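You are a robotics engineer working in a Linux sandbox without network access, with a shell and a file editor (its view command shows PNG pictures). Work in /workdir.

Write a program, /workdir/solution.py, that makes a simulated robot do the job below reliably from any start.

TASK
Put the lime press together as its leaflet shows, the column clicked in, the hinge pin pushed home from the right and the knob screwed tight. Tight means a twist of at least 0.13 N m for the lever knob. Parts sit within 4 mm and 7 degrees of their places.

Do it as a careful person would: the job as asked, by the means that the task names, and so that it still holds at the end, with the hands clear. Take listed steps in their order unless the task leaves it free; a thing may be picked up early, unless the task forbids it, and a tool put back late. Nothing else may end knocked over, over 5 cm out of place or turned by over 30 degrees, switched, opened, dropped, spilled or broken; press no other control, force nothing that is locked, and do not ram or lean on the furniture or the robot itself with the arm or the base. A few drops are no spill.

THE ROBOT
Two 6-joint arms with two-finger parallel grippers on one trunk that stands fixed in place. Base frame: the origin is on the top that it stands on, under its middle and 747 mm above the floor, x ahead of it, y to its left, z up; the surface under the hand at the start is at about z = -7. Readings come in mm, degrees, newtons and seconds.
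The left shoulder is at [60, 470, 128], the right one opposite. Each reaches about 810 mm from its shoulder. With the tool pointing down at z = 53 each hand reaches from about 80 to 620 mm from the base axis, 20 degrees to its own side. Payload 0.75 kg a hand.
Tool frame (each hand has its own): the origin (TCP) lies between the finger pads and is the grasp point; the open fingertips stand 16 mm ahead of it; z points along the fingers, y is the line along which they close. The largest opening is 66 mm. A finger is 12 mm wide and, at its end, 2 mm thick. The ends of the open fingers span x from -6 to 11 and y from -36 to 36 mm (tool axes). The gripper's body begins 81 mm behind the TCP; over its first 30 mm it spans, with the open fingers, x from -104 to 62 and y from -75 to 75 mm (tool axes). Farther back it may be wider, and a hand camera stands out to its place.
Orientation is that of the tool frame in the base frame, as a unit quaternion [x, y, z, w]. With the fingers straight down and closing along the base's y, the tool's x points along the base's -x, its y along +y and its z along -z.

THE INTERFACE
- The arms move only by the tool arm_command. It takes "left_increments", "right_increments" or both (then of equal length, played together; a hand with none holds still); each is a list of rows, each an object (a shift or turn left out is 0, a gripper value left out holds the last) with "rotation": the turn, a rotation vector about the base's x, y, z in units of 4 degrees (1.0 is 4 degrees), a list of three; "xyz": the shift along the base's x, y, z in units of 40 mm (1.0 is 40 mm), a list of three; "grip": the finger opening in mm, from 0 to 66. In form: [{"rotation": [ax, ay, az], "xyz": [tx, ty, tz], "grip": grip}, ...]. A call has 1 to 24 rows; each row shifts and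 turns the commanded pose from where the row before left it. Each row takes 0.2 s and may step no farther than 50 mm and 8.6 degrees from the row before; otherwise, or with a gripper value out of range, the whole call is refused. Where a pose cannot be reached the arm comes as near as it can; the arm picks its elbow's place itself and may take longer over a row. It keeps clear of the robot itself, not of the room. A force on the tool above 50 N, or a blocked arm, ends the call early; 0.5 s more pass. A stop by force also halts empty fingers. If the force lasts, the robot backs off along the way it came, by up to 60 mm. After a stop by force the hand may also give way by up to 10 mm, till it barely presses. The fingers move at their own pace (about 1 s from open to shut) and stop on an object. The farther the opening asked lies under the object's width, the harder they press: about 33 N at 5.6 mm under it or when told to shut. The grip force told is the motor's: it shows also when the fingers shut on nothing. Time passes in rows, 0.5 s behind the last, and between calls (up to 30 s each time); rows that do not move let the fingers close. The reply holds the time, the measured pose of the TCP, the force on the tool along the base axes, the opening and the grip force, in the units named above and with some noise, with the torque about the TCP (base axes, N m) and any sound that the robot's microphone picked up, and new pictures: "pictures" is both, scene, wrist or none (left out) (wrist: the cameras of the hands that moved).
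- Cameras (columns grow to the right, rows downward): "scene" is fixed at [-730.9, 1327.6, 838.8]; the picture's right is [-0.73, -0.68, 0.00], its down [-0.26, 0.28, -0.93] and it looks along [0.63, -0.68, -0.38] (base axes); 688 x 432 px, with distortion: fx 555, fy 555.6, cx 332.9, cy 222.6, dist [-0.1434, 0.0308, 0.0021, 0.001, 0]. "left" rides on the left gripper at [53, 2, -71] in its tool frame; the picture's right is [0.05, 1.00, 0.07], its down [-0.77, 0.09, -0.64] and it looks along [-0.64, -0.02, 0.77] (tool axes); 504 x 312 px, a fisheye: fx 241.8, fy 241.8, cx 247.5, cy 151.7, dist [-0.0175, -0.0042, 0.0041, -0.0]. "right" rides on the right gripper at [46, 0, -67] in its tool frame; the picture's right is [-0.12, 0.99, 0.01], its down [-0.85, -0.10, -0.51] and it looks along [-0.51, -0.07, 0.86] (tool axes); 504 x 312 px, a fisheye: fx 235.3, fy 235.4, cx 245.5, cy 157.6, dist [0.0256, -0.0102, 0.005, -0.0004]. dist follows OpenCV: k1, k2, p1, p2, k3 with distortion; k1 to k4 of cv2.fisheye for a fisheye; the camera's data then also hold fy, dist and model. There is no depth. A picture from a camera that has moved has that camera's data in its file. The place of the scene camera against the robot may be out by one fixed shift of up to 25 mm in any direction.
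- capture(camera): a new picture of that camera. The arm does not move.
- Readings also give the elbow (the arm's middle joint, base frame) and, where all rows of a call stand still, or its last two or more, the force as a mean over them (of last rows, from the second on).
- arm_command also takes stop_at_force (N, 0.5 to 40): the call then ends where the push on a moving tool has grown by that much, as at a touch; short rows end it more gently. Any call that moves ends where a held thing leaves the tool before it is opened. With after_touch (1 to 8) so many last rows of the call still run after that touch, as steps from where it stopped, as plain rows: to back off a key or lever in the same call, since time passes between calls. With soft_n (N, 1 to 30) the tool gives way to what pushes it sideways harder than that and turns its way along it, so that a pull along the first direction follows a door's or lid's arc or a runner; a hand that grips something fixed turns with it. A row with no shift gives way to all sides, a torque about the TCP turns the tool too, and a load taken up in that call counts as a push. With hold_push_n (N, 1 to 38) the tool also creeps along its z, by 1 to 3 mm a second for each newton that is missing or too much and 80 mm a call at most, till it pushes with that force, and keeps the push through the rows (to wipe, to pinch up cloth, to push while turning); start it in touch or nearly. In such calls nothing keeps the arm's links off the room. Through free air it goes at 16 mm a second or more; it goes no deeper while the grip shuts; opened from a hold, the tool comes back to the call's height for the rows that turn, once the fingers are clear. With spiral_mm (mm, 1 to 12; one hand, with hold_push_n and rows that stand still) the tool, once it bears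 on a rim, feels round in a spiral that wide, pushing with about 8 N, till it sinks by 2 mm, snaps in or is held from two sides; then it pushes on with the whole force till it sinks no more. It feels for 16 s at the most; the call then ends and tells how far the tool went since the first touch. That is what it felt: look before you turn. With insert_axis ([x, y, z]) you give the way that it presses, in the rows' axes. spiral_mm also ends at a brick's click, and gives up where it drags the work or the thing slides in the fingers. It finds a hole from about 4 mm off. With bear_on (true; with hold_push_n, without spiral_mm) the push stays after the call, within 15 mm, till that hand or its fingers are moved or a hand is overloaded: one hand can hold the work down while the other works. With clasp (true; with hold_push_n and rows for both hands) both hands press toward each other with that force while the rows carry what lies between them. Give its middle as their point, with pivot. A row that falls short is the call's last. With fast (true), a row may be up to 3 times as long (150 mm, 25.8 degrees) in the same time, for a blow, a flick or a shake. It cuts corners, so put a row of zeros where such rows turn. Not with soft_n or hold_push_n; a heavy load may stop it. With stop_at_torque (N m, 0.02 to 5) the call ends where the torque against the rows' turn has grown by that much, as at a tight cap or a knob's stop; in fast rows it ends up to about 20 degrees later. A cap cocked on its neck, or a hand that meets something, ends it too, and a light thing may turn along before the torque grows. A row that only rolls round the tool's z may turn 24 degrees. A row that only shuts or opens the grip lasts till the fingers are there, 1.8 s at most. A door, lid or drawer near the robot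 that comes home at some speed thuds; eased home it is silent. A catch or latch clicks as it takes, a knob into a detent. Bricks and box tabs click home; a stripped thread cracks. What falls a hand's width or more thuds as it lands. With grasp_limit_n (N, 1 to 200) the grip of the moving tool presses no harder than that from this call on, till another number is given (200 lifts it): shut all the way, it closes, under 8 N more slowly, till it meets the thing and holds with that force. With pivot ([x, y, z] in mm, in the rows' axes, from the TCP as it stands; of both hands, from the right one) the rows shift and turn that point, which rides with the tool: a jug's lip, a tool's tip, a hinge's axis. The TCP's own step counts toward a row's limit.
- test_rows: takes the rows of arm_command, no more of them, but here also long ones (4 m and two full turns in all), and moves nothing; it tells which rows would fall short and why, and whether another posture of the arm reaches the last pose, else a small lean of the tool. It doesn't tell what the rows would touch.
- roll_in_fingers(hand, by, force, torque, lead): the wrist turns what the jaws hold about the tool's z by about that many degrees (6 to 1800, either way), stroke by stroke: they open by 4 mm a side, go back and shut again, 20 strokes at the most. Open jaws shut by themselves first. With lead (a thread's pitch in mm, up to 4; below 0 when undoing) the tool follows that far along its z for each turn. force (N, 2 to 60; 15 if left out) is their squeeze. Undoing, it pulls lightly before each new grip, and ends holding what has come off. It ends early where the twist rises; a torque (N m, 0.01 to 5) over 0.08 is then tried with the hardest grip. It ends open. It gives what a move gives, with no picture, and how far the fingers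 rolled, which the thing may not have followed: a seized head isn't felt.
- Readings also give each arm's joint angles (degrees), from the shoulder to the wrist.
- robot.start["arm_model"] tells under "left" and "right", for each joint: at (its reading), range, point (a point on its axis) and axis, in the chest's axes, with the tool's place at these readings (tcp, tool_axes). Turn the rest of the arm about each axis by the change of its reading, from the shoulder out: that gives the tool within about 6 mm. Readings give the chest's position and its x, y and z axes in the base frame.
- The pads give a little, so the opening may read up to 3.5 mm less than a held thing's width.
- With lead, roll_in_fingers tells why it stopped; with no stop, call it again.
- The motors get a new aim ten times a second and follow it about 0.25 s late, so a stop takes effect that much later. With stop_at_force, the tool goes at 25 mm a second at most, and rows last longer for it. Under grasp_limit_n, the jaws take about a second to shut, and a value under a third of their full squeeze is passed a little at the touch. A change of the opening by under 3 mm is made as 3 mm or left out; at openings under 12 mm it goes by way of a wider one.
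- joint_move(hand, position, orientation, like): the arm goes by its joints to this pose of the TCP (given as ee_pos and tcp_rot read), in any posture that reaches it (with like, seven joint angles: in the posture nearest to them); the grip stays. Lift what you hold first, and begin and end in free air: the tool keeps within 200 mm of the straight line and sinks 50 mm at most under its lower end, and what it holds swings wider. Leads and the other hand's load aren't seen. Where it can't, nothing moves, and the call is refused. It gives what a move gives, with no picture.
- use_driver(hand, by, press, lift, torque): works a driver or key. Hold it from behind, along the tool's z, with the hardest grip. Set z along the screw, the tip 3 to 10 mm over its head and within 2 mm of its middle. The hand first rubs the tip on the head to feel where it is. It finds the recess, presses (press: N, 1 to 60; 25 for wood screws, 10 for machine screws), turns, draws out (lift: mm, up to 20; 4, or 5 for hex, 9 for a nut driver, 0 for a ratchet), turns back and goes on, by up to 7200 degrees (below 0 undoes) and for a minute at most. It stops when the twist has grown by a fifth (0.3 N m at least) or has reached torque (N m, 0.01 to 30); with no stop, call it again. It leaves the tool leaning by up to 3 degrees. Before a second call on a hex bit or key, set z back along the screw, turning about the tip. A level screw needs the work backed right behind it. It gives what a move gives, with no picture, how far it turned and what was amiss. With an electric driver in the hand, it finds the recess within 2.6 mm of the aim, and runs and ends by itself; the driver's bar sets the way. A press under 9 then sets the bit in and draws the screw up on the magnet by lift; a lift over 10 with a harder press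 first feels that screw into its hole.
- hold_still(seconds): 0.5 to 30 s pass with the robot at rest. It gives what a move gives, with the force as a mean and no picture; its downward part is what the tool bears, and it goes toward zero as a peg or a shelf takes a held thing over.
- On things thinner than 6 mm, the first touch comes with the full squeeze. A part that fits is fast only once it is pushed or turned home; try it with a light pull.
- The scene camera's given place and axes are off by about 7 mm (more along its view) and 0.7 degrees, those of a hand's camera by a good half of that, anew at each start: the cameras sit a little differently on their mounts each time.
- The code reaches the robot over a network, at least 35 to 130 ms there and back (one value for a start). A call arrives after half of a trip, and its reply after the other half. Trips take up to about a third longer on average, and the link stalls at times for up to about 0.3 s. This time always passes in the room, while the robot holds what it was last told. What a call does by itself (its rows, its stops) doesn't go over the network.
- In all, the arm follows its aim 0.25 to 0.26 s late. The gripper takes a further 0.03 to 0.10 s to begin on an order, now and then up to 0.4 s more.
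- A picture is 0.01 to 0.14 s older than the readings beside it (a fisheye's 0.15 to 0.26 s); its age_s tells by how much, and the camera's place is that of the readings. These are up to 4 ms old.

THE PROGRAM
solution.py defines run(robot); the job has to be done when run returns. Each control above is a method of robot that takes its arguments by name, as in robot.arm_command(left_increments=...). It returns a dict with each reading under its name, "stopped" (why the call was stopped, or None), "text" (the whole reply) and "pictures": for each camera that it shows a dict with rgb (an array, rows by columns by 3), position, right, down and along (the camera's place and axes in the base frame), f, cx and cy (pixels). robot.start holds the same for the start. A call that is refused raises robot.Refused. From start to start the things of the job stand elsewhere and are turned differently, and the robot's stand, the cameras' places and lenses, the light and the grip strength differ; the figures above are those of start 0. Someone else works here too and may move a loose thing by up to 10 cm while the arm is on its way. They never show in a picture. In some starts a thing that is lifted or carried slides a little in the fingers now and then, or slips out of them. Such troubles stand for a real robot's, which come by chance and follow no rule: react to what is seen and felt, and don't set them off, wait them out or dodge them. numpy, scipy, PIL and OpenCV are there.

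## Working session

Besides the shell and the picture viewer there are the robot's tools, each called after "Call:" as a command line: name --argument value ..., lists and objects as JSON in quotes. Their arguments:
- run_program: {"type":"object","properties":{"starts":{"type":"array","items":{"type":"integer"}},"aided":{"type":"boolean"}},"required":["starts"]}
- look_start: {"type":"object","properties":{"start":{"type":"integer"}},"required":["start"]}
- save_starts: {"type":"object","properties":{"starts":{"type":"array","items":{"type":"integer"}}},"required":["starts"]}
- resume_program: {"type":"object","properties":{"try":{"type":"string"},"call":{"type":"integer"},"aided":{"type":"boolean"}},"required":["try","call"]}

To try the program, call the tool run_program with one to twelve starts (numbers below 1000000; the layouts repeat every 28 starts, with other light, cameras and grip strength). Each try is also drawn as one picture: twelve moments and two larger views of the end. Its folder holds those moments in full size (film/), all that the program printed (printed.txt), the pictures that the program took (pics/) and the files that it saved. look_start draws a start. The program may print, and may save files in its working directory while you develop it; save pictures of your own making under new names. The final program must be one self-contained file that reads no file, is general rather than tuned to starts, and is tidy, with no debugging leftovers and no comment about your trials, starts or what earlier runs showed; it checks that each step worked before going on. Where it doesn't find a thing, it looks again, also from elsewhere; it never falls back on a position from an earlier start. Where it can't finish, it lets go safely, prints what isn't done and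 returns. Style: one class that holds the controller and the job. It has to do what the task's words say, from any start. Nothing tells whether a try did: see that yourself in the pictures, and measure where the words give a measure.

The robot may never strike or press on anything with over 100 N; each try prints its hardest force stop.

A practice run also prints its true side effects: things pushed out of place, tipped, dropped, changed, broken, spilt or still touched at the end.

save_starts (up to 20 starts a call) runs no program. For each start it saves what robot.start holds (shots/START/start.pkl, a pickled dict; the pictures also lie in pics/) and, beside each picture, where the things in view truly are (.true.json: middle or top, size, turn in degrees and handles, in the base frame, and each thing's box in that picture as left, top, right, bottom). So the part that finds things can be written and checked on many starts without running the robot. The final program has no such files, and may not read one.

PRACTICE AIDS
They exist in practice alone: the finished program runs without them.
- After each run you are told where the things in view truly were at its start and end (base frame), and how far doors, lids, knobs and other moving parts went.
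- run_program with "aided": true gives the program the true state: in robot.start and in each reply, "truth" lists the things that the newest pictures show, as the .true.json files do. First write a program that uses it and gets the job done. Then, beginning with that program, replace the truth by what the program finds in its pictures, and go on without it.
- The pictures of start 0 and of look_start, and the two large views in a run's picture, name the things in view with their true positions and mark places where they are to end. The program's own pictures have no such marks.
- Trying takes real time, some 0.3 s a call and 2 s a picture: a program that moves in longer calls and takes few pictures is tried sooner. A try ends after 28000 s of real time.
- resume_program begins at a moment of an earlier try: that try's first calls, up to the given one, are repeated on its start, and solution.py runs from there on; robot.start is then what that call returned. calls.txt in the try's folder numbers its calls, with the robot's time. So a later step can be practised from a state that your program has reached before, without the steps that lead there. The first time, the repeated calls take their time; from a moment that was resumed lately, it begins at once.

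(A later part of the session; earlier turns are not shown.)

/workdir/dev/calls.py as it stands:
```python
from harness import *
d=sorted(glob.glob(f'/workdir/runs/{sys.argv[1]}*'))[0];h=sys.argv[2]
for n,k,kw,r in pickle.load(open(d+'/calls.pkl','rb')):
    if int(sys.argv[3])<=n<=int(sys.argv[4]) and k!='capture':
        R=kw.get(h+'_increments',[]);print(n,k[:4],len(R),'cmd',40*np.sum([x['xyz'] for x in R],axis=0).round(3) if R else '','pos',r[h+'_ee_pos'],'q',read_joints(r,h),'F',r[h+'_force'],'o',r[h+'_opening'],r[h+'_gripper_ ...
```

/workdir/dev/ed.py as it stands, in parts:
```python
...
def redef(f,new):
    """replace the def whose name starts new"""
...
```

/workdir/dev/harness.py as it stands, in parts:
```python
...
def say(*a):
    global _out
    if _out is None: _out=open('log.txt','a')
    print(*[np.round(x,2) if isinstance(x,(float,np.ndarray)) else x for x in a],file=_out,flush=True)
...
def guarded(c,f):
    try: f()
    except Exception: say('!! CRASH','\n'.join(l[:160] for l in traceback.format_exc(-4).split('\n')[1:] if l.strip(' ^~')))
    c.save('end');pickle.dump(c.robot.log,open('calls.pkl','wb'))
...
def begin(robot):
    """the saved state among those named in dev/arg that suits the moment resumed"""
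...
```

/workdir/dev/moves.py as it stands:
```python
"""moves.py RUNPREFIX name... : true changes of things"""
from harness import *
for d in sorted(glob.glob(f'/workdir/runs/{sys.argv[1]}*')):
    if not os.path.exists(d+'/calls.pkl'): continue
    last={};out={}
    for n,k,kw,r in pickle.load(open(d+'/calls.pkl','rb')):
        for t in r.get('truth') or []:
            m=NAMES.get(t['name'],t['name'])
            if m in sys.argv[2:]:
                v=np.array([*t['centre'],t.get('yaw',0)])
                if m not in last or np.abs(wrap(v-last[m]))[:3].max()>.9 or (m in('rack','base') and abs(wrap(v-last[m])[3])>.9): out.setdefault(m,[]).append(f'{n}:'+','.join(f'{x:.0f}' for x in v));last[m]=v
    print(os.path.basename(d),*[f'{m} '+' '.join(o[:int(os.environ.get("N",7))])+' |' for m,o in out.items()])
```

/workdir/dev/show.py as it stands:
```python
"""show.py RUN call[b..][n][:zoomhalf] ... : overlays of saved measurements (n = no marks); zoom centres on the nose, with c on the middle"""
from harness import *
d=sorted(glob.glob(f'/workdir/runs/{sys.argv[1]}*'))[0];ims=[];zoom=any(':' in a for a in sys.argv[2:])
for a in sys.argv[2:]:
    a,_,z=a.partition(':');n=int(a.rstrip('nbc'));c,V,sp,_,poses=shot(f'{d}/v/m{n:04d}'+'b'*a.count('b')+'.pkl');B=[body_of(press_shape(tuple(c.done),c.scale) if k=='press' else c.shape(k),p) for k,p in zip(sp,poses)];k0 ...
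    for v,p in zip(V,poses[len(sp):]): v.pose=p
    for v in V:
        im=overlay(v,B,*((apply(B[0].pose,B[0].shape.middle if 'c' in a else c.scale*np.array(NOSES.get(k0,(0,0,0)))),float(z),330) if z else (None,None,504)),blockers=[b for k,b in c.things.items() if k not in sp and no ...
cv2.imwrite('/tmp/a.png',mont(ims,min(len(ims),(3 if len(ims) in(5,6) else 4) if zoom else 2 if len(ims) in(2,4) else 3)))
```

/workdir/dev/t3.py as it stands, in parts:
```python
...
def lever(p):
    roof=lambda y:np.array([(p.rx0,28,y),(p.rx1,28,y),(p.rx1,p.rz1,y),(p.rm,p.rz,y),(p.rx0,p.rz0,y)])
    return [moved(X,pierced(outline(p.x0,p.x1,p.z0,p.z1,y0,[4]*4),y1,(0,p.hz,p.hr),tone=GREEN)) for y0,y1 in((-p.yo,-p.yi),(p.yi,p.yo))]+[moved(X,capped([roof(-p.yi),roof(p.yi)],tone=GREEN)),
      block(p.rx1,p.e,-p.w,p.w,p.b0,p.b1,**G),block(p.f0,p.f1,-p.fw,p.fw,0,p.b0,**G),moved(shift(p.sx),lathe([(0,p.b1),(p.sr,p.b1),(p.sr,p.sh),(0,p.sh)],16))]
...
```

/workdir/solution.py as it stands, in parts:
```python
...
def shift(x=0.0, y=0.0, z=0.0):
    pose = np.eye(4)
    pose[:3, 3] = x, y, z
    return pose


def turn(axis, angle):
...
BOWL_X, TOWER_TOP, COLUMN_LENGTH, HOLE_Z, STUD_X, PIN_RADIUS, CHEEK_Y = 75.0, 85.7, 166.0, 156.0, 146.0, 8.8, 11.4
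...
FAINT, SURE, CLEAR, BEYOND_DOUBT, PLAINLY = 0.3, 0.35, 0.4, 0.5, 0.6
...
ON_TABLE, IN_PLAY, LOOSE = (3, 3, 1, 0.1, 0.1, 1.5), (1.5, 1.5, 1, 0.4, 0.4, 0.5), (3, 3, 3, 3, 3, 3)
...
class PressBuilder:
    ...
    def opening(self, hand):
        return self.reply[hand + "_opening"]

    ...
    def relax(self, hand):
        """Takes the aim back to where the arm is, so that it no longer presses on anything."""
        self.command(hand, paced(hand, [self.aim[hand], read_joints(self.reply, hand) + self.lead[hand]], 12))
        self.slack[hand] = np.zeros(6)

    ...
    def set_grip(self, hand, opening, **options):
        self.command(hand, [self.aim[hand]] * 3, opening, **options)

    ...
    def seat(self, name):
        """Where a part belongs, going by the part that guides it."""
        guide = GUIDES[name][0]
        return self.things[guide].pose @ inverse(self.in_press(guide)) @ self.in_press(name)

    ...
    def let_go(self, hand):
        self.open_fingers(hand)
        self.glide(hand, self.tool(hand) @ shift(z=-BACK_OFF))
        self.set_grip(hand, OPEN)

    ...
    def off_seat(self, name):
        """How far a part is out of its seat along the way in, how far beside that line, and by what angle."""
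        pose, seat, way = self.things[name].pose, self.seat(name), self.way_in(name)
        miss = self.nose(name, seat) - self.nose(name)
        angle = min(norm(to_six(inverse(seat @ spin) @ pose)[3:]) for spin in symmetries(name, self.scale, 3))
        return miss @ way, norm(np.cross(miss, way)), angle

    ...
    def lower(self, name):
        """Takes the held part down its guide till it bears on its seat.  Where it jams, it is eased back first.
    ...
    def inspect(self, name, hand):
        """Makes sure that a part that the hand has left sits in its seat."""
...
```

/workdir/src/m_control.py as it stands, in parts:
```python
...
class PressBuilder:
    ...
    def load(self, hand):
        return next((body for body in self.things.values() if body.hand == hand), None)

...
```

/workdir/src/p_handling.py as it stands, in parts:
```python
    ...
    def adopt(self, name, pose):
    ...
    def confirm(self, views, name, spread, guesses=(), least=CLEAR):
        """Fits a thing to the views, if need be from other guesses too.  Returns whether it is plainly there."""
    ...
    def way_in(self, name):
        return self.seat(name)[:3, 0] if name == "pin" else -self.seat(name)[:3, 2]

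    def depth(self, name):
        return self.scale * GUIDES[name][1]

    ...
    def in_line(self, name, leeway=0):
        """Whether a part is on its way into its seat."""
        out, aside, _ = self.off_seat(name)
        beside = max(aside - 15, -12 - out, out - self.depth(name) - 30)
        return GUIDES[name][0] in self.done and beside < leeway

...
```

```bash
cd /workdir/dev; H=60 ./lg 078_start50021 674 800 | cut -c1-170; python show.py 078_start50021 756bn 756b; python - <<'E'
import pickle
L=pickle.load(open('/workdir/runs/078_start50021/calls.pkl','rb'))
for n,k,kw,r in L:
    for t in r.get('truth') or []:
        if t['name']=='press lever' and 690<n<800: print(n,t.get('middle'),t.get('size'),t.get('turn'),end='; ')
E
```

```text
674 # grasp lever left c2.5 [47 0 38 0 130 0]
677 m2 lever s0.59/193 [.2 .5 .8 -1.2 1.8 0]
683 adv .7 n5 [-1 -.9 -.4] r0.3 F [-5 5 1]
684 grip 13.9 32.6
687 m10 lever s0.51/212 [-1 1 .3 0 .2 -.1]
691 m10 lever s0.51/212 [.1 -.1 -.1 -.1 0 .1]
696 m2 press s0.60/187 [-.1 -.2 -.3 0 0 .2]
697 adv -.1 n0 [1.1 .7 .1] r0.5 F [0 -13 3]
706 m10 lever s0.59/469 [.3 0 .3 -.1 .5 0]
706 m lever s0.59/470 [-.1 0 -.1 0 -.2 0] press s0.58/625 [.4 0 -.4 0 0 -.2]
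706 m lever s0.59/471 [.2 0 .1 0 .2 0] column s0.61/46 [.1 0 -.1 -.1 0 0]
713 adv 8.5 n7 [0 -.3 -8.4] r0.5 F [0 3 -1]
717 adv -4.9 n3 [-.3 -.6 -4.9] r0.3 F [0 9 -3]
726 m10 lever s0.57/492 [-.3 0 -.4 -.1 -.5 0]
726 m lever s0.57/494 [.1 0 0 0 .1 0] press s0.61/558 [0 0 .2 0 0 -.2]
726 m lever s0.57/494 [0 0 0 0 0 .1] column s0.66/52 [.2 -.2 .3 0 0 .1]
727 adv -3.1 n1 [0 -.2 3.3] r0.3 F [0 -7 1]
731 adv 11.8 n4 [-.1 -1.1 -11.9] r0.2 F [1 9 -3]
741 m1 lever s0.61/397 [1.7 -.1 1 0 2.3 -.2]
741 m lever s0.66/375 [-1.6 0 -1 0 .2 0] press s0.60/614 [-.1 -.2 .2 0 0 .4]
741 m lever s0.67/375 [0 0 -.1 0 -.1 -.1] column s0.51/43 [-.1 0 .3 0 0 .1]
741 adv -15.6 n0 [.3 -2 16.8] r2.3 F [3 -10 7]
743 m1 lever s0.70/102 [-.4 -.2 -.5 -.1 -.4 .2]
743 adv -13.4 n0 [.9 -.3 14.6] r2.3 F [4 -11 7]
747 adv 3.1 n4 [1.4 .9 -3.5] r0.7 F [2 -12 14]
756 m1 press s0.62/502 [-.6 -.4 .6 .1 0 -.5]
756 m4NO lever s0.25/314 [-1.5 .9 3.9 1.2 .6 -2.6]
756 !! Trying again, as the lever doesn't show in its place.
766 m2 press s0.57/964 [.7 -.4 -1.1 .1 0 .2]
773 m2 press s0.59/503 [0 1.3 0 -.2 0 -.8]
773 m7NO lever s0.41/393 [-10.2 7.4 -1.7 4 9.6 -.1]
691 None [22.0, 166.0, 47.0] None; 693 None [22.0, 166.0, 47.0] None; 696 None [22.0, 166.0, 47.0] None; 699 None [22.0, 166.0, 47.0] None; 702 None [22.0, 166.0, 47.0] None; 706 None [22.0, 166.0, 47.0] None; 719 None [22.0, 166.0, 47.0] None; 723 None [22.0, 166.0, 47.0] None; 726 None [22.0, 166.0, 47.0] None; 735 None [22.0, 166.0, 47.0] None; 738 None [22.0, 166.0, 47.0] None; 741 None [22.0, 166.0, 47.0] None; 743 None [22.0, 166.0, 47.0] None; 753 None [22.0, 166.0, 47.0] None; 756 None [22.0, 166.0, 47.0] None; 763 None [22.0, 166.0, 47.0] None; 766 None [22.0, 166.0, 47.0] None; 770 None [22.0, 166.0, 47.0] None; 773 None [22.0, 166.0, 47.0] None; 778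 None [22.0, 166.0, 47.0] None; 781 None [22.0, 166.0, 47.0] None; 784 None [22.0, 166.0, 47.0] None; 788 None [22.0, 166.0, 47.0] None; 791 None [22.0, 166.0, 47.0] None; 794 None [22.0, 166.0, 47.0] None; 799 None [22.0, 166.0, 47.0] None; 
```

View /tmp/a.png

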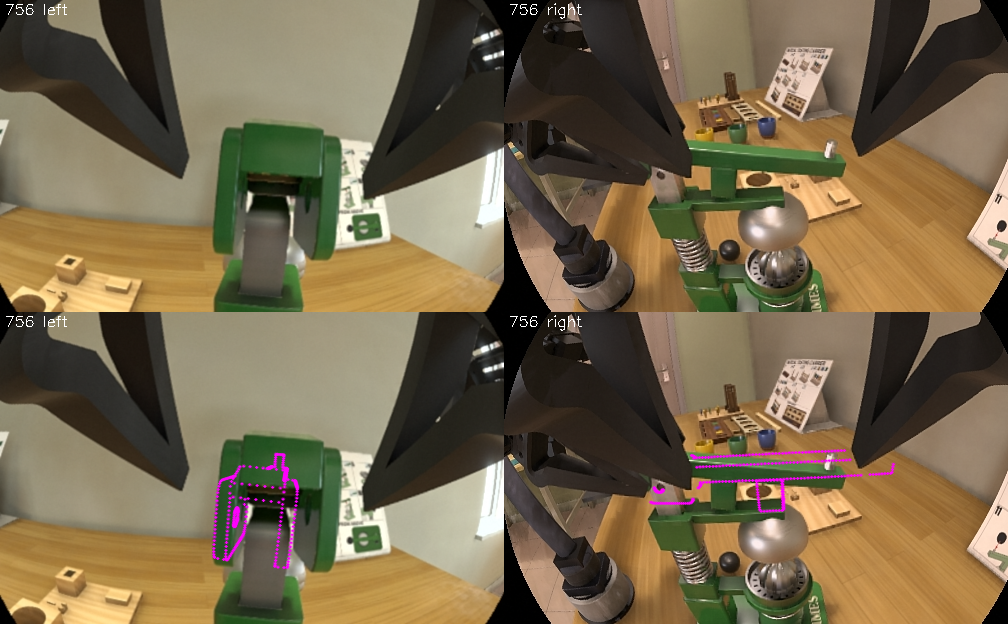

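```bash
cd /workdir/dev; cmp ../solution.py solution_076.py && echo same; python calls.py 078_start50021 left 727 756 | cut -c1-170 | sed 's/  */ /g'; python - <<'E'
import pickle
L=pickle.load(open('/workdir/runs/078_start50021/calls.pkl','rb'))
for n,k,kw,r in L:
    for t in r.get('truth') or []:
        if t['name']=='press lever' and 730<n<770: print(n,{a:b for a,b in t.items() if a not in('name','size','box')})
E
python show.py 078_start50021 741bbn 741bb
```

```text
same
727 arm_ 1 cmd [-0.2 0.56 5.6 ] pos [221.6, -98.3, 243.7] q [-87.74 34.04 49.99 45.62 77.11 -70.33] F [-0.3, -7.3, 0.9] o 13.9 33.2 
728 arm_ 1 cmd [-0.12 0.4 1.68] pos [221.7, -98.5, 241.4] q [-87.73 33.9 50.72 45.75 76.53 -70.51] F [0.5, -11.5, 1.2] o 13.9 33.4 
729 arm_ 1 cmd [-0.44 0.04 -1.24] pos [221.9, -98.4, 241.4] q [-87.73 33.48 51.59 46.01 75.83 -71.33] F [0.7, -11.6, 1.6] o 13.9 33.0 
730 arm_ 1 cmd [ 0.04 -2. -11.04] pos [222.1, -97.5, 241.8] q [-87.8 33.48 51.59 46.32 76.12 -71.94] F [0.0, -3.8, 1.4] o 13.9 33.1 
731 arm_ 1 cmd [-0.84 -0.88 -2.44] pos [221.6, -97.3, 242.3] q [-87.83 33.67 51.08 46.13 76.61 -70.9 ] F [1.1, 8.8, -2.7] o 13.9 33.1 
732 arm_ 2 cmd [0. 0. 0.] pos [221.0, -96.3, 213.3] q [-88.29 34. 56.5 48.59 74.08 -77.48] F [3.0, -15.0, 7.0] o 13.9 32.6 
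733 arm_ 1 cmd [0. 0. 0.] pos [221.0, -96.3, 213.3] q [-88.29 34. 56.48 48.58 74.09 -77.52] F [3.5, -13.2, 6.7] o 13.9 33.3 
734 hold 0 cmd pos [221.0, -96.2, 213.3] q [-88.29 34. 56.49 48.58 74.1 -77.52] F [4.3, -14.2, 6.6] o 13.9 32.8 
736 arm_ 0 cmd pos [221.0, -96.1, 213.4] q [-88.29 33.96 56.55 48.59 74.09 -77.52] F [3.8, -12.4, 7.7] o 13.9 33.2 
737 hold 0 cmd pos [221.0, -96.1, 213.3] q [-88.29 33.96 56.56 48.59 74.09 -77.53] F [3.2, -11.1, 7.9] o 13.9 33.0 
739 arm_ 0 cmd pos [220.9, -96.1, 213.4] q [-88.3 33.95 56.55 48.59 74.09 -77.52] F [3.4, -10.8, 7.0] o 13.9 32.8 
740 hold 0 cmd pos [220.9, -96.1, 213.4] q [-88.3 33.95 56.55 48.59 74.09 -77.52] F [2.8, -9.5, 7.3] o 13.9 32.7 
742 hold 0 cmd pos [220.9, -96.0, 213.4] q [-88.3 33.95 56.56 48.59 74.1 -77.52] F [4.1, -11.0, 7.0] o 13.9 33.2 
744 arm_ 1 cmd [-0.04 0.6 3.76] pos [220.3, -95.4, 213.6] q [-88.52 32.62 59.49 50.13 71.83 -78.81] F [4.0, -15.7, 6.0] o 13.9 32.9 
745 arm_ 1 cmd [ 2.88 -2.16 -13.8 ] pos [220.3, -97.1, 213.3] q [-88.54 32.64 59.68 50.4 71.27 -78.14] F [3.7, -1.7, 4.9] o 13.9 32.9 
746 arm_ 1 cmd [ 1.48 1.24 -2.56] pos [220.4, -96.9, 213.4] q [-88.59 32.82 59.41 50.58 71.62 -78.32] F [3.7, -5.0, 6.8] o 13.9 33.0 
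747 arm_ 1 cmd [ 0.72 0.08 -2.4 ] pos [220.4, -97.1, 213.4] q [-88.61 32.62 59.89 50.89 71.18 -78.44] F [1.9, -12.0, 13.8] o 13.9 33.2 
748 arm_ 2 cmd [-5.8 -0.32 14.88] pos [220.3, -96.9, 213.4] q [-88.6 32.63 59.79 50.7 71.28 -78.65] F [4.3, -12.0, 6.2] o 13.9 33.4 
749 arm_ 3 cmd [0. 0. 0.] pos [220.7, -96.8, 213.9] q [-88.62 32.59 59.92 51.03 71.22 -79.18] F [0.4, -2.9, 1.4] o 21.8 0.0 
750 arm_ 4 cmd [-34.24 15.08 30.24] pos [174.1, -83.2, 224.7] q [-93.58 29.83 61.67 49.92 76.29 -78.81] F [1.0, -2.3, -2.6] o 21.8 0.2 
751 arm_ 3 cmd [0. 0. 0.] pos [173.8, -82.3, 226.4] q [-93.63 29.68 61.6 49.93 76.51 -78.52] F [-0.9, -5.8, -0.2] o 65.5 0.0 
752 hold 0 cmd pos [173.8, -82.3, 226.4] q [-93.63 29.68 61.6 49.93 76.51 -78.52] F [-0.3, -5.6, -0.9] o 65.5 0.2 
754 arm_ 0 cmd pos [173.8, -82.3, 226.4] q [-93.63 29.68 61.6 49.93 76.51 -78.52] F [0.3, -6.2, -1.0] o 65.5 0.0 
755 hold 0 cmd pos [173.8, -82.3, 226.4] q [-93.63 29.68 61.6 49.93 76.51 -78.52] F [-0.1, -6.6, -0.6] o 65.5 0.1 
735 {'centre': [244.0, -105.0, 200.0], 'yaw': 72.0, 'tilt': 2, 'foot_top_z': [174.0, 226.0]}
738 {'centre': [244.0, -104.0, 200.0], 'yaw': 72.0, 'tilt': 2, 'foot_top_z': [174.0, 226.0]}
741 {'centre': [244.0, -104.0, 200.0], 'yaw': 72.0, 'tilt': 2, 'foot_top_z': [174.0, 226.0]}
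743 {'centre': [244.0, -104.0, 200.0], 'yaw': 72.0, 'tilt': 2, 'foot_top_z': [174.0, 226.0]}
753 {'centre': [217.0, -96.0, 202.0], 'yaw': 72.0, 'tilt': 12, 'foot_top_z': [162.0, 243.0]}
756 {'centre': [217.0, -96.0, 202.0], 'yaw': 72.0, 'tilt': 12, 'foot_top_z': [162.0, 243.0]}
763 {'centre': [217.0, -96.0, 202.0], 'yaw': 72.0, 'tilt': 12, 'foot_top_z': [162.0, 243.0]}
766 {'centre': [217.0, -96.0, 202.0], 'yaw': 72.0, 'tilt': 12, 'foot_top_z': [162.0, 243.0]}
```

View /tmp/a.png

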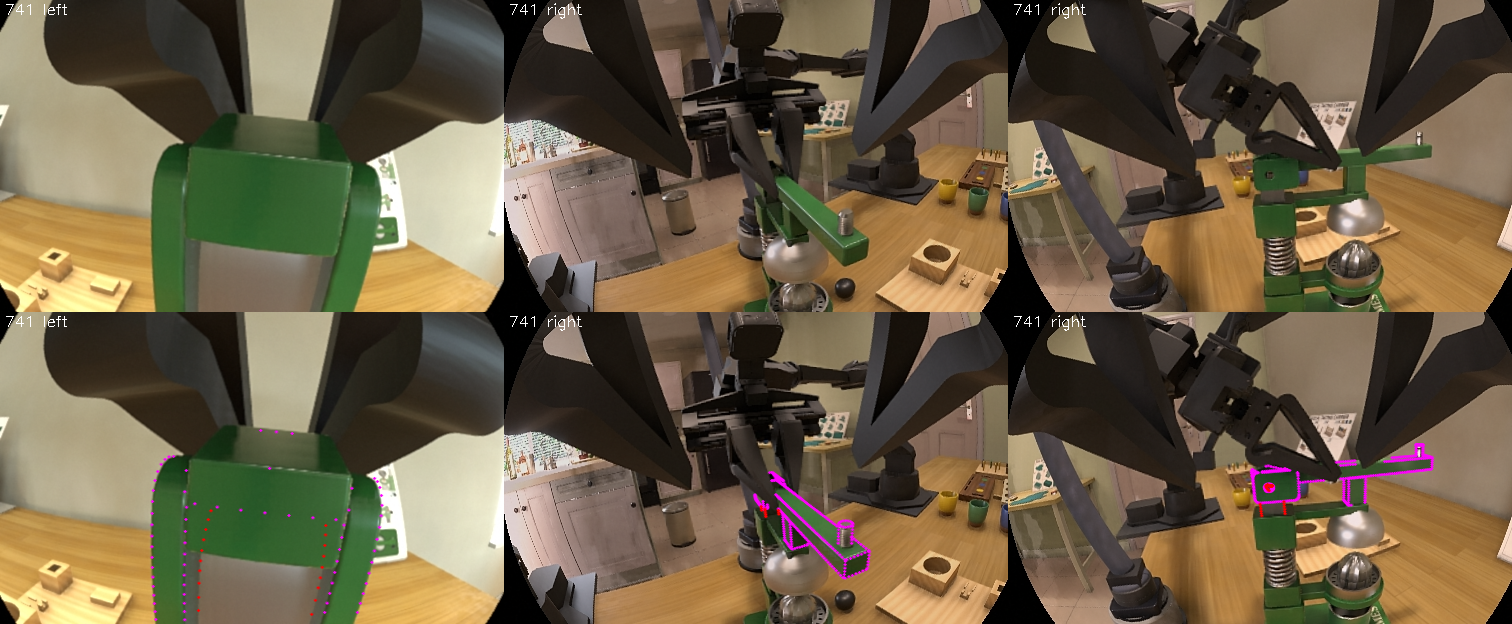

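```bash
cd /workdir; cat src/h_grips.py | sed -n 1,92p; sed -n 1,66p src/c_parts.py
```

```text
# ---------------------------------------------------------------- ways to hold the parts

PAD, TIP = np.array([2.5, 0, 10]), np.array([2.5, 0, 16])
BACK_OFF = 45.0
# A grip with this demerit serves only to shift a part on the table.
SHIFT_ONLY = 6.0
# The spot between the pads, the width there, the headings and the best tilt of the tool, and the grip's demerit.
# A further angle rolls the tool about the part's length.
PINCHES = {
    "base": [((0, 0, 56), 40.9, (90, 270), 0, 0), ((0, 0, 56), 35, (0, 180), 0, 0)],
    "column": [((0, 0, 90), 14, (0,), 45, 0), ((0, 0, 125), 14, (0,), 35, 1), ((0, 0, 105), 20, (90,), 40, 2),
               *(((x, y, z), width, (way,), 90, SHIFT_ONLY + abs(z - 78) / 10)
                 for x, y, width, way in ((-3, 0, 14, 0), (0, -2, 20, 90)) for z in (45, 78, 110, 145))],
    "cup": [((0, 0, 34), 51, (0,), 20, 0), ((0, 0, 14), 51, (0,), 140, SHIFT_ONLY)],
    "holder": [((0, 0, 18), 29.5, (0, 180), 45, 0), ((0, 0, 21), 35.2, (90, 270), 45, 1.5),
               ((32, 0, 9), 17.8, (0, 180), 20, SHIFT_ONLY),
               *((apply(shift(BOWL_X) @ turn("z", way), (0, 29.4, 9)), 9, (way, way + 180), 20, SHIFT_ONLY)
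                 for way in range(-180, 1, 45))],
    "funnel": [((0, 0, 34), 58.8, (0,), 10, 0), *(((0, y, 37), 1.9, (0,), 5, 1) for y in (-28.45, 28.45)),
               ((0, 0, 29), 58.8, (0,), 180, SHIFT_ONLY), ((0, 0, -2), 9.4, (0,), 180, 2 * SHIFT_ONLY)],
    "cone": [((0, 0, 10), 36.4, (0,), 15, 0), ((0, 0, 1), 53, (0,), 140, SHIFT_ONLY)],
    "spring": [((0, 0, 31), 30.8, (0,), 30, 0)],
    "head": [((45, 0, 26), 18, (0, 180), 20, 0), ((0, 0, 19), 29.5, (0, 180), 25, 5),
             ((BOWL_X, 0, 10), 55.2, (45, 135, 225, 315), 20, SHIFT_ONLY),
             ((0, 0, 12), 35.2, (90, 270), 130, SHIFT_ONLY)],
    "lever": [*(((x, 0, 31), 14.8, (0, 180), 30, ((x - 62) / 22) ** 2) for x in (40, 55, 76, 100, 120)),
              ((75.75, -1.5, 14), 16.5, (90,), 90, SHIFT_ONLY), ((75.75, 1.5, 14), 16.5, (270,), 90, SHIFT_ONLY),
              *(((x, -1.5 * side, 31), 12, (0, 180), 20, SHIFT_ONLY + ((x - 62) / 30) ** 2, 90 * side)
                for x in (38, 55, 100, 125) for side in (-1, 1))],
    "pin": [((-7, 0, 9.3), 17.6, (0,), 0, 0), ((-7, 0, 9.3), 17.6, (180,), 0, 2),
            *(((x, 0, 10), 5.8, (0, 180), 0, SHIFT_ONLY) for x in (10, 22)),
            ((9.15, 0, 10), 45.7, (90, 270), 0, 2 * SHIFT_ONLY)],
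    "knob": [((-2.5, 0, 16.5), 31.2, (0,), 0, 0)],
}


def hand_fits(tool, opening, cloud, margin=1.5):
    """Whether the fingers stay this far from the cloud, and the rest of the hand a little farther."""
    room = gaps(hand_shape(round(opening)).cells, tool[None], cloud, -np.inf)
    return room[:6].min() > margin and room[6:].min() > margin + 5.5


@functools.cache
def grips_for(name, scale):
    """The poses of the tool in a part's frame in which it can hold the part, the best first."""
    cloud, grips = part_shape(name, scale).cloud.T, []
    for spot, width, headings, best, demerit, *roll in PINCHES[name]:
        opening, place = min(scale * width + 9, 66), shift(*scale * np.array(spot)) @ turn("x", sum(roll))
        for way, tilt in itertools.product(headings, range(-180, 180, 10)):
            tool = place @ turn("z", way) @ turn("y", -best - tilt) @ DOWN @ shift(*-PAD)
            if hand_fits(tool, opening, cloud):
                slant = SHIFT_ONLY if tilt and name == "knob" else min((tilt / 18) ** 2, SHIFT_ONLY)
                grips.append(Record(tool=tool, width=scale * width, opening=opening,
                                    cost=demerit + slant + abs(tilt) / 100))
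    return sorted(grips, key=lambda grip: grip.cost)


def strain(q, heavy=False):
    """How awkward a posture is.  The shoulder can't lift a heavy part far out."""
    if q is None or q[4] < 14 or q[2] < 26 or wrist_radius(q) < 100:
        return np.inf
    elbow, forearm, wrist, roll = np.abs(q[2:]).tolist()
    excess = ((60 - elbow) / 20, (36 - elbow) / 5, (35 - wrist) / 15, (wrist - 110) / 10, (forearm - 60) / 35,
              (roll - 140) / 20, (170 - wrist_radius(q)) / 35, heavy * (wrist_radius(q) - 450) / 20)
    return sum(part * part for part in excess if part > 0) + (forearm / 120) ** 2 + (roll / 300) ** 2


def easiest(hand, tools, lift, opening, cloud, floor, limit=np.inf, heavy=False):
    """Which of the tool's poses is easiest to reach, also backed off and lifted: its cost and its index."""
    options = []
    for index, tool in enumerate(tools):
        if tool[2, 2] < -0.3 and strain(joints_for(hand, tool, 5)) < limit:
            stations = (tool, tool @ shift(z=-BACK_OFF), shift(*lift) @ tool, shift(*lift / 2) @ tool)
            postures = [joints_for(hand, station, 5) for station in stations]
            options.append((max(strain(q, heavy) for q in postures), index, postures))
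    best = None
    for cost, index, postures in sorted(options):
        total = cost
        for q in postures:
            if total < limit:
                room = arm_room(hand, q, opening, cloud, floor - 1)
                total = max(total, cost + (max(18 - room, 0) / 6) ** 2 if room > 9 else np.inf)
        if total < limit:
            limit, best = total, index
    return (np.inf, None) if best is None else (limit, best)


def meeting_poses(left, right):
    """Poses of a part, high between the arms, in which the two tools that hold it point toward each other."""
    sides = np.array([right[:3, 2] - left[:3, 2], right[:3, 2] + left[:3, 2] + 0.01 * left[:3, 0]])


# ---------------------------------------------------------------- the parts of the press

# Each part's frame has z = 0 where the part stands.  The press's x points to its front, its y to the pin's head.
BOWL_X, TOWER_TOP, COLUMN_LENGTH, HOLE_Z, STUD_X, PIN_RADIUS, CHEEK_Y = 75.0, 85.7, 166.0, 156.0, 146.0, 8.8, 11.4
PLATE_TOP, RACK_TOP, HINGE_Z, PIN_HEAD = 14.3, 10.0, 24.0, 13.7
COLUMN_IN_RACK, FUNNEL_IN_RACK = np.array([-70.6, -40.6, RACK_TOP]), np.array([61.6, -37.4, 14.0])
SEATS = {"column": shift(z=55.7), "cup": shift(BOWL_X, 0, 11.7), "holder": shift(z=TOWER_TOP),
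         "funnel": shift(BOWL_X, 0, 69.5), "cone": shift(BOWL_X, 0, 97.5), "spring": shift(z=111.7),
         "head": shift(z=155.7), "lever": shift(z=187.7),
         "pin": shift(0, CHEEK_Y, 211.7 - PIN_RADIUS) @ turn("z", -90), "knob": shift(STUD_X, 0, 224.7)}
# What guides each part into its seat, and how far from the seat the two begin to overlap.
GUIDES = {"column": ("base", 30), "cup": ("base", 3), "holder": ("column", 136), "funnel": ("holder", 26),
          "cone": ("funnel", 10), "spring": ("column", 110), "head": ("column", 66), "lever": ("column", 22.4),
          "pin": ("lever", 32), "knob": ("lever", 12)}
# How deep in its guide a part may still catch on a ledge, and whether it fits closely along and across the press.
LEDGES = {"column": (1, 1, 1), "holder": (14, 1, 1), "spring": (14, 1, 1), "head": (14, 1, 1), "lever": (1, 0, 1),
          "cone": (1, 0, 0), "knob": (0, 0, 0)}
# How far from its seat the fingers leave a part at the latest.
SHORT = {"column": 4.0, "holder": 4.0, "spring": 5.0, "pin": 12.0}
# The point of a part that goes in first, where that is not its origin.
NOSES = {"lever": (0, 0, 11.6), "pin": (32, 0, PIN_RADIUS)}
TONES = {"base": GREEN, "holder": GREEN, "head": GREEN, "lever": GREEN, "pin": BLACK, "knob": BLACK}
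ROUND, HINGED = ("cup", "funnel", "cone", "spring", "knob"), ("lever", "pin", "knob")


@functools.cache
def solids():
    green, upright = {"bevel": 1.2, "tone": GREEN}, turn("x", 90)
    lying = shift(z=PIN_RADIUS) @ turn("y", 90)
    roof = np.array([(-13, 33), (14, 33), (14, 37), (0, 41.5), (-13, 37)])
    return {
        "base": [pierced(outline(-29.6, 129.7, -54.8, 54.8, 2, [14] * 4), PLATE_TOP, (BOWL_X, 0, 27.4), 11.7,
                         hole_trust=0.3, **green),
                 sleeve((20.45, 17.5), (10.25, 7.4), PLATE_TOP, TOWER_TOP)],
        "column": [moved(upright, pierced(outline(-10, 10, 0, COLUMN_LENGTH, -7, (9.9, 9.9, 0, 0)), 7,
                                          (0, HOLE_Z, 3.25)))],
        "cup": [lathe([(0, 0), (25.5, 0), (25.5, 49.5), (23.7, 49.5), (23.7, 1.5), (0, 1.5)],
                      tone=(PLAIN, PLAIN, BRIGHT, DARK, PLAIN), trust=(0, 0.7, 1, 1.5, 0, 0))],
        "holder": [sleeve((17.6, 14.75), (10.4, 7.55), 0, 26), block(16.6, 44, -8.9, 8.9, 0, 10, **green),
                   moved(shift(BOWL_X), lathe([(33.9, 0), (33.9, 9.8), (24.85, 9.8), (24.85, 0), (33.9, 0)],
                                              **green))],
        "funnel": [lathe([(2.6, 0), (4.7, 0), (4.7, 5.5), (24, 19.5), (24, 26), (29.4, 26), (29.4, 37.8),
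                          (27.5, 37.8), (27.5, 28), (22, 28), (22, 20.4), (2.6, 7), (2.6, 0)],
                         tone=[PLAIN] * 6 + [BRIGHT, DARK, BRIGHT, DARK, BRIGHT, DARK])],
        "cone": [lathe([(0, 0), (26.5, 0), (26.5, 1.2), (18.6, 1.2), (18.6, 10), (17.5, 17), (15.5, 23), (11.8, 28),
                        (6, 32), (0, 34.6)], tone=[PLAIN, PLAIN, BRIGHT] + [PLAIN] * 6,
                       trust=(1, 1, 1, 0, *[0.7] * 6))],
        "spring": [lathe([(15.4, 0), (15.4, 44), (13.3, 44), (13.3, 0), (15.4, 0)], bevel=1, pitch=(5.5, 5.5, 0, 0, 0),
                         tone=(STEEL, STEEL, PLAIN, PLAIN), trust=(1, 1, 0.3, 0, 1))],
        "head": [sleeve((17.6, 14.75), (10.4, 7.55), 0, 32), block(16.6, 84, -9, 9, 24.3, 32, **green),
                 moved(shift(BOWL_X), lathe([(0, 0), (27.7, 0), (27.5, 5), (26.5, 10), (24.5, 15), (21, 19), (15, 22),
                                             (9, 24.5), (0, 25)], trust=0.6))],
        "lever": [block(67.5, 84, -7.1, 7.1, 0, 25, **green), block(14, 158, -7.4, 7.4, 25, 37, **green),
                  *(moved(upright, pierced(outline(-12.2, 24, 11.6, 37, y, [4] * 4), y + 3.8, (0, 24, 3.3),
                                           tone=GREEN)) for y in (-CHEEK_Y, CHEEK_Y - 3.8)),
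                  moved(upright, capped([np.c_[roof, np.full(5, y)] for y in (-7.6, 7.6)], tone=GREEN)),
                  moved(shift(STUD_X), lathe([(0, 37), (3.5, 37), (3.5, 48.6), (0, 48.6)], 16))],
        "pin": [moved(lying, lathe([(0, -13.7), (PIN_RADIUS, -13.7), (PIN_RADIUS, 0), (0, 0)], 24, tone=BLACK)),
                moved(lying, lathe([(0, 0), (2.9, 0), (2.9, 28), (1.6, 32), (0, 32)], 16))],
        "knob": [lathe([(0, 0), (9.4, 0), (12.3, 4), (14.9, 9), (15.6, 14), (15.6, 19), (13.9, 24), (11, 26.8),
                        (6, 29), (0, 29.5)], tone=BLACK)],
        "rack": [block(-104.6, 104.6, -74.7, 74.7, 0, RACK_TOP, tone=(PLAIN, PLAIN, WOOD)),
                 pierced(outline(27.8, 95.4, -71.3, -3.4, RACK_TOP), 40, (61.6, -37.4, 25.4)),
                 block(-91.6, -50.1, -58.6, -22.7, RACK_TOP, 39.5), block(-97, -56, 27.3, 62.6, RACK_TOP, 20),
```

```bash
cd /workdir/dev; H=60 ./lg 078_start50020 825 965 | cut -c1-150; python moves.py 078_start50020 lever; H=22 ./lg 078_start50016 300 380 | cut -c1-150
```

```text
831 m10 lever s0.60/396 [.3 .1 .1 -.2 -.1 0]
831 m lever s0.60/399 [-.2 .1 .3 -.2 .1 -.1] press s0.68/431 [2.7 4.3 1.4 0 0 .1]
831 m lever s0.52/397 [-.3 -.1 .1 .2 .1 .1] column s0.50/85 [-1.1 2.5 1 .1 -.1 -.1]
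841 adv -2.0 n10 [.4 -.4 2.1] r0.3 F [0 -2 1]
843 m1 lever s0.66/111 [-.1 -.1 -.3 -.2 -1.2 -.7]
843 adv -.3 n0 [.3 -.4 .4] r0.3 F [0 0 2]
855 adv 2.6 n12 [-.3 .5 -2.3] r0.5 F [2 -4 15]
864 m1 press s0.62/285 [-.8 .1 -.4 0 .1 -.1]
864 m4 lever s0.56/301 [1.7 1.5 2.3 11.2 7.8 1.1]
864 !! Trying again, as the lever is off its seat.
874 m2 press s0.57/884 [-1.7 -2.7 -.4 .2 -.1 0]
881 m3 press s0.55/387 [1.8 2.4 .4 -.2 .2 -.7]
881 m2 lever s0.63/381 [2 3.7 -1.2 1.1 -.9 -.5]
881 # grasp lever right c0.5 [55 0 39 -174 0 47]
884 m2 lever s0.55/115 [-1.1 .8 1 -1.1 -.1 .2]
890 adv .5 n5 [-.8 .5 .1] r0.2 F [1 0 3]
891 grip 14.1 33.2
896 STOPPED stopped in row 1 (right hand): the held thing left the tool; the commanded pose is now the measured one
896 !! Trying again, as the lever has slipped out of the fingers.
906 m2 press s0.55/911 [-1.2 -2.4 .3 .2 -.2 .8]
913 m3 press s0.51/314 [2.3 2 -.4 -.1 .1 -.6]
913 m4 lever s0.60/388 [3.6 -4.9 -24.7 -11.6 -4.2 -2.2]
913 # grasp lever right c0.4 [55 0 39 -174 0 47]
916 m2 lever s0.57/120 [-.9 1.4 1.1 -.7 -.9 -.1]
922 adv .6 n5 [0 .5 -.5] r0.2 F [2 1 1]
923 grip 14.1 32.6
925 m1 lever s0.65/94 [.5 .4 -.4 .1 -.5 0]
925 adv -13.2 n0 [-1.2 -.1 13.8] r1.5 F [-1 0 2]
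928 adv 4.1 n3 [-.5 -.1 -4.2] r0.3 F [4 3 7]
937 m2 press s0.57/289 [.3 -.6 0 0 0 .3]
937 m4 lever s0.57/286 [-.1 -.8 .1 .5 1 -.6]
937 ## fitted lever 937
938 # grasp pin left c1.0 [-4 0 19 0 180 0]
941 m1 pin s0.73/62 [-1.4 .2 -1 .1 .4 .5]
947 adv .7 n5 [-.1 -.1 -.7] r0.2 F [0 -1 2]
948 grip 15.6 33.3
951 m1 pin s0.77/52 [0 .3 -.2 0 -.4 .3]
954 m1 pin s0.69/53 [.6 0 -.8 0 .7 -.1]
959 m5 lever s0.57/235 [.5 -2.6 -.1 0 -.4 -.1]
962 adv .8 n2 [-.7 -.6 -2.5] r0.2 F [-4 7 -3]
078_start50020 lever 5:389,78,31,-74 767:387,75,31,-74 812:386,71,57,-74 816:324,-138,244,34 821:324,-139,244,34 826:317,-141,228,34 843:321,-134,215,35 |
303 adv 4.6 n9 [.3 .2 -4.6] r0.4 F [-4 -7 9]
312 m1 press s0.72/391 [-.8 .8 -.5 0 0 -.3]
312 m1 holder s0.61/366 [-.1 -.3 0 .9 -.4 -.7]
312 ## fitted holder 312
313 # grasp funnel left c3.0 [2 -27 46 0 175 0]
316 m1 funnel s0.65/216 [-.5 .2 -.5 0 .1 .5]
322 adv -.7 n5 [-.1 -.6 .7] r0.4 F [0 0 2]
323 grip .4 32.9
326 m1 funnel s0.60/186 [1.5 .2 .3 .3 -.5 -.3]
330 m10 funnel s0.44/189 [.8 -.3 .2 -.3 -4.5 0]
335 m2 press s0.59/559 [0 -1.1 -.3 .1 0 -.3]
335 !! Trying again, as the left arm can't reach its place.
336 adv -1.3 n0 [0 0 -1.3] r0.0 F [2 -4 1]
340 m10 funnel s0.43/186 [.2 .2 .2 .1 -1.8 0]
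344 adv .8 n4 [-.9 -.2 -.9] r0.2 F [0 -2 2]
350 adv 4.6 n6 [.2 1 -4.7] r0.4 F [-1 4 8]
356 m1 funnel s0.62/219 [-.2 .8 1 .4 .4 -.5]
366 m1 press s0.61/811 [-.1 .4 -.6 .2 -.1 .2]
```

```bash
cd /workdir/dev; cat > /tmp/e.py <<'E'
import sys;sys.path.insert(0,'/workdir/dev')
from ed import *
redef('p_handling.py','''
    def open_fingers(self, hand):
        """Opens the fingers a little, or so far that they pass the broad ends of the head and the lever."""
        self.relax(hand)
        more = 24 if hand in (self.things["head"].hand, self.things["lever"].hand) else 8
        if self.load(hand):
            self.load(hand).hand = None
        self.set_grip(hand, self.opening(hand) + more)
''')
redef('p_handling.py','''
    def find_on_guide(self, name, views, least=CLEAR):
        """Looks for a part all along its way into its seat.  The lever may also have slid along its length."""
        before, outs = self.things[name].pose, np.arange(0, self.depth(name), 6 + self.depth(name) / 25)
        guesses = [shift(*-out * self.way_in(name)) @ self.seat(name) for out in outs]
        if name == "lever":
            guesses += [self.seat(name) @ shift(BOWL_X + ahead) @ turn("y", tilt) @ shift(-BOWL_X)
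                        for ahead, tilt in ((-36, 14), (-24, 10), (-12, 5), (12, -5), (24, -10))]
        if self.confirm(views, name, LOOSE, guesses, least) and self.in_line(name, 30 * (name == "lever")):
            return True
        self.adopt(name, before)
        return False
''')
E
python /tmp/e.py; cat rest.py; echo '078_start50021/state_stock_756.pkl' > arg; cp rest.py ../solution.py
```

```text
import sys; sys.path.insert(0,'/workdir/dev')
from harness import *
def run(robot):
    c=begin(robot)
    def f():
        for n in SEATS:
            if n not in c.done: c.persist(n,c.fit_part,n)
        c.clear_hands()
    guarded(c,f)
```

Call:
resume_program --try "078_start50021" --call 756 --aided true

```text
start 50021: the program ran to its end; ended at 1572 s after 400 calls; force stops 0; side effects: press knob is still touched; picture: runs/079_start50021/film.png
truly, at the start (base frame, mm): lime press base middle [394.0, -120.0, 37.0], turned -87.0 degrees; steel juice cup middle [252.0, -343.0, 19.0], turned 15.0 degrees; funnel holder middle [478.0, -279.0, 8.0], turned -91.0 degrees; press funnel middle [457.0, 218.0, 13.0], turned -22.0 degrees; strainer cone middle [143.0, -291.0, 12.0], turned -64.0 degrees; return spring middle [371.0, -267.0, 16.0], turned -36.0 degrees; press head middle [403.0, -380.0, 11.0], turned -78.0 degrees; press lever middle [555.0, -56.0, 19.0], turned 21.0 degrees; hinge pin middle [305.0, -9.0, 4.0], turned -156.0 degrees; press column middle [432.0, 123.0, 85.0], turned -94.0 degrees; lever knob middle [212.0, 5.0, 9.0], turned -126.0 degrees; blue clay cup middle [424.0, 409.0, 23.0], turned -80.0 degrees; deck rest middle [422.0, 718.0, 1.0], turned 81.0 degrees; green clay cup middle [332.0, 402.0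, 23.0], turned -43.0 degrees; yellow clay cup middle [237.0, 430.0, 23.0], turned -147.0 degrees; tasting carrier leaflet middle [669.0, 672.0, 122.0], turned -92.0 degrees
truly, at the end (base frame, mm): lime press base middle [222.0, -96.0, 37.0], turned 67.0 degrees; steel juice cup middle [244.0, -105.0, 30.0], turned 112.0 degrees; funnel holder middle [218.0, -95.0, 90.0], turned 67.0 degrees; press funnel middle [243.0, -106.0, 80.0], turned -69.0 degrees; strainer cone middle [245.0, -107.0, 106.0], turned 32.0 degrees; return spring middle [178.0, -78.0, 125.0], turned 141.0 degrees; press head middle [215.0, -93.0, 161.0], turned 67.0 degrees; press lever middle [242.0, -104.0, 200.0], turned 69.0 degrees; hinge pin middle [179.0, -75.0, 201.0], turned 67.0 degrees; press column middle [177.0, -78.0, 130.0], turned -113.0 degrees; lever knob middle [309.0, -131.0, 230.0], turned -7.0 degrees; press parts rack middle [360.0, 92.0, 14.0], turned -96.0 degrees; green clay cup middle [332.0, 402.0, 23.0], turned -43.0 degrees; yellow clay cup middle [237.0, 430.0, 23.0], turned -147.0 degrees; blue clay cup middle [424.0, 409.0, 23.0], turned -80.0 degrees; lime press leaflet middle [647.0, -371.0, 122.0], turned -91.0 degrees
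```

```bash
cd /workdir/dev; H=34 ./lg 079_start50021 750 880 | cut -c1-150; cat > release.py <<'E'
import sys; sys.path.insert(0,'/workdir/dev')
from harness import *
def run(robot):
    c=begin(robot)
    def f():
        h=c.things['lever'].hand;c.lower('lever');c.let_go(h);c.inspect('lever',h);say('OK',np.array(c.off_seat('lever')))
    guarded(c,f)
E
echo '078_start50021/v/m0741bb.pkl' > arg; cp release.py ../solution.py
```

```text
757 # grasp lever right c0.4 [50 0 40 0 150 0]
760 m3 lever s0.44/195 [-2.6 5.3 1.1 .9 3.7 2.7]
766 adv -.1 n5 [0 .3 .1] r0.5 F [0 -1 0]
767 grip 13.9 32.6
769 m10 lever s0.40/199 [8.9 .4 -11.6 .1 -14.7 .2]
772 m11 lever s0.44/204 [.5 0 -4.4 .1 -.1 .1]
777 m3 press s0.57/293 [3 -1.2 -3.1 -.1 0 .2]
780 adv .1 n2 [-1 -.1 -.2] r0.3 F [2 0 0]
789 m10NO lever s0.31/537 [-6 -.1 23.7 -.1 23.1 -.1]
789 !! Trying again, as the lever doesn't show in the fingers.
792 adv .8 n2 [.4 .1 .8] r0.2 F [-2 -6 -4]
797 m11 lever s0.45/203 [1.2 .1 -.6 0 1.6 -.1]
799 adv 12.8 n2 [-1.4 -3.1 -13.3] r1.3 F [0 -6 27]
800 adv 23.8 n1 [-1.4 -3.2 -24.3] r1.2 F [0 -2 22]
806 m4 lever s0.53/194 [.1 -.3 -16 -1.7 1.1 .2]
816 m3 press s0.59/1014 [1.9 -1.6 -4 .2 0 .3]
842 m1 lever s0.69/392 [-.2 -.7 1 .1 .3 .3]
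842 # grasp lever right c0.9 [76 0 40 -174 0 47]
845 m1 lever s0.70/188 [-1 1.2 1.4 0 .7 -.1]
851 adv .2 n5 [.2 0 -.1] r0.1 F [-1 1 3]
852 grip 14.2 32.9
855 m1 lever s0.67/121 [-.9 .6 1.3 .1 -.8 .1]
859 m1 lever s0.69/180 [-1 -.7 2.6 -.1 -.7 -.4]
864 m2 press s0.59/300 [.4 1.9 1.1 -.1 .1 .1]
867 adv .4 n2 [.2 .1 -.4] r0.4 F [6 6 4]
876 m10 lever s0.58/497 [.3 .2 -.9 -.2 .6 .5]
876 m lever s0.58/489 [.2 .1 -.3 0 .2 0] press s0.59/589 [-.9 0 -.2 -.1 .1 -.4]
876 m lever s0.57/450 [0 .1 -.3 .2 0 0] column s0.65/71 [-.1 -.1 .7 0 -.1 0]
```

Call:
resume_program --try "078_start50021" --call 741 --aided true

```text
start 50021: the program ran to its end; ended at 1024 s after 13 calls; force stops 0; side effects: the hand isn't clear of press lever; picture: runs/080_start50021/film.png
truly, at the start (base frame, mm): lime press base middle [394.0, -120.0, 37.0], turned -87.0 degrees; steel juice cup middle [252.0, -343.0, 19.0], turned 15.0 degrees; funnel holder middle [478.0, -279.0, 8.0], turned -91.0 degrees; press funnel middle [457.0, 218.0, 13.0], turned -22.0 degrees; strainer cone middle [143.0, -291.0, 12.0], turned -64.0 degrees; return spring middle [371.0, -267.0, 16.0], turned -36.0 degrees; press head middle [403.0, -380.0, 11.0], turned -78.0 degrees; press lever middle [555.0, -56.0, 19.0], turned 21.0 degrees; hinge pin middle [305.0, -9.0, 4.0], turned -156.0 degrees; press column middle [432.0, 123.0, 85.0], turned -94.0 degrees; lever knob middle [212.0, 5.0, 9.0], turned -126.0 degrees; blue clay cup middle [424.0, 409.0, 23.0], turned -80.0 degrees; deck rest middle [422.0, 718.0, 1.0], turned 81.0 degrees; green clay cup middle [332.0, 402.0, 23.0], turned -43.0 degrees; yellow clay cup middle [237.0, 430.0, 23.0], turned -147.0 degrees; tasting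 carrier leaflet middle [669.0, 672.0, 122.0], turned -92.0 degrees
truly, at the end (base frame, mm): lime press base middle [223.0, -100.0, 37.0], turned 70.0 degrees; steel juice cup middle [246.0, -107.0, 30.0], turned 115.0 degrees; funnel holder middle [219.0, -99.0, 90.0], turned 70.0 degrees; press funnel middle [245.0, -108.0, 80.0], turned -66.0 degrees; strainer cone middle [246.0, -109.0, 106.0], turned 35.0 degrees; return spring middle [178.0, -84.0, 125.0], turned 144.0 degrees; press head middle [216.0, -97.0, 161.0], turned 70.0 degrees; press lever middle [244.0, -106.0, 200.0], turned 71.0 degrees; hinge pin middle [305.0, -9.0, 4.0], turned -156.0 degrees; press column middle [177.0, -84.0, 130.0], turned -110.0 degrees; lever knob middle [212.0, 5.0, 9.0], turned -126.0 degrees; press parts rack middle [360.0, 92.0, 14.0], turned -96.0 degrees
```

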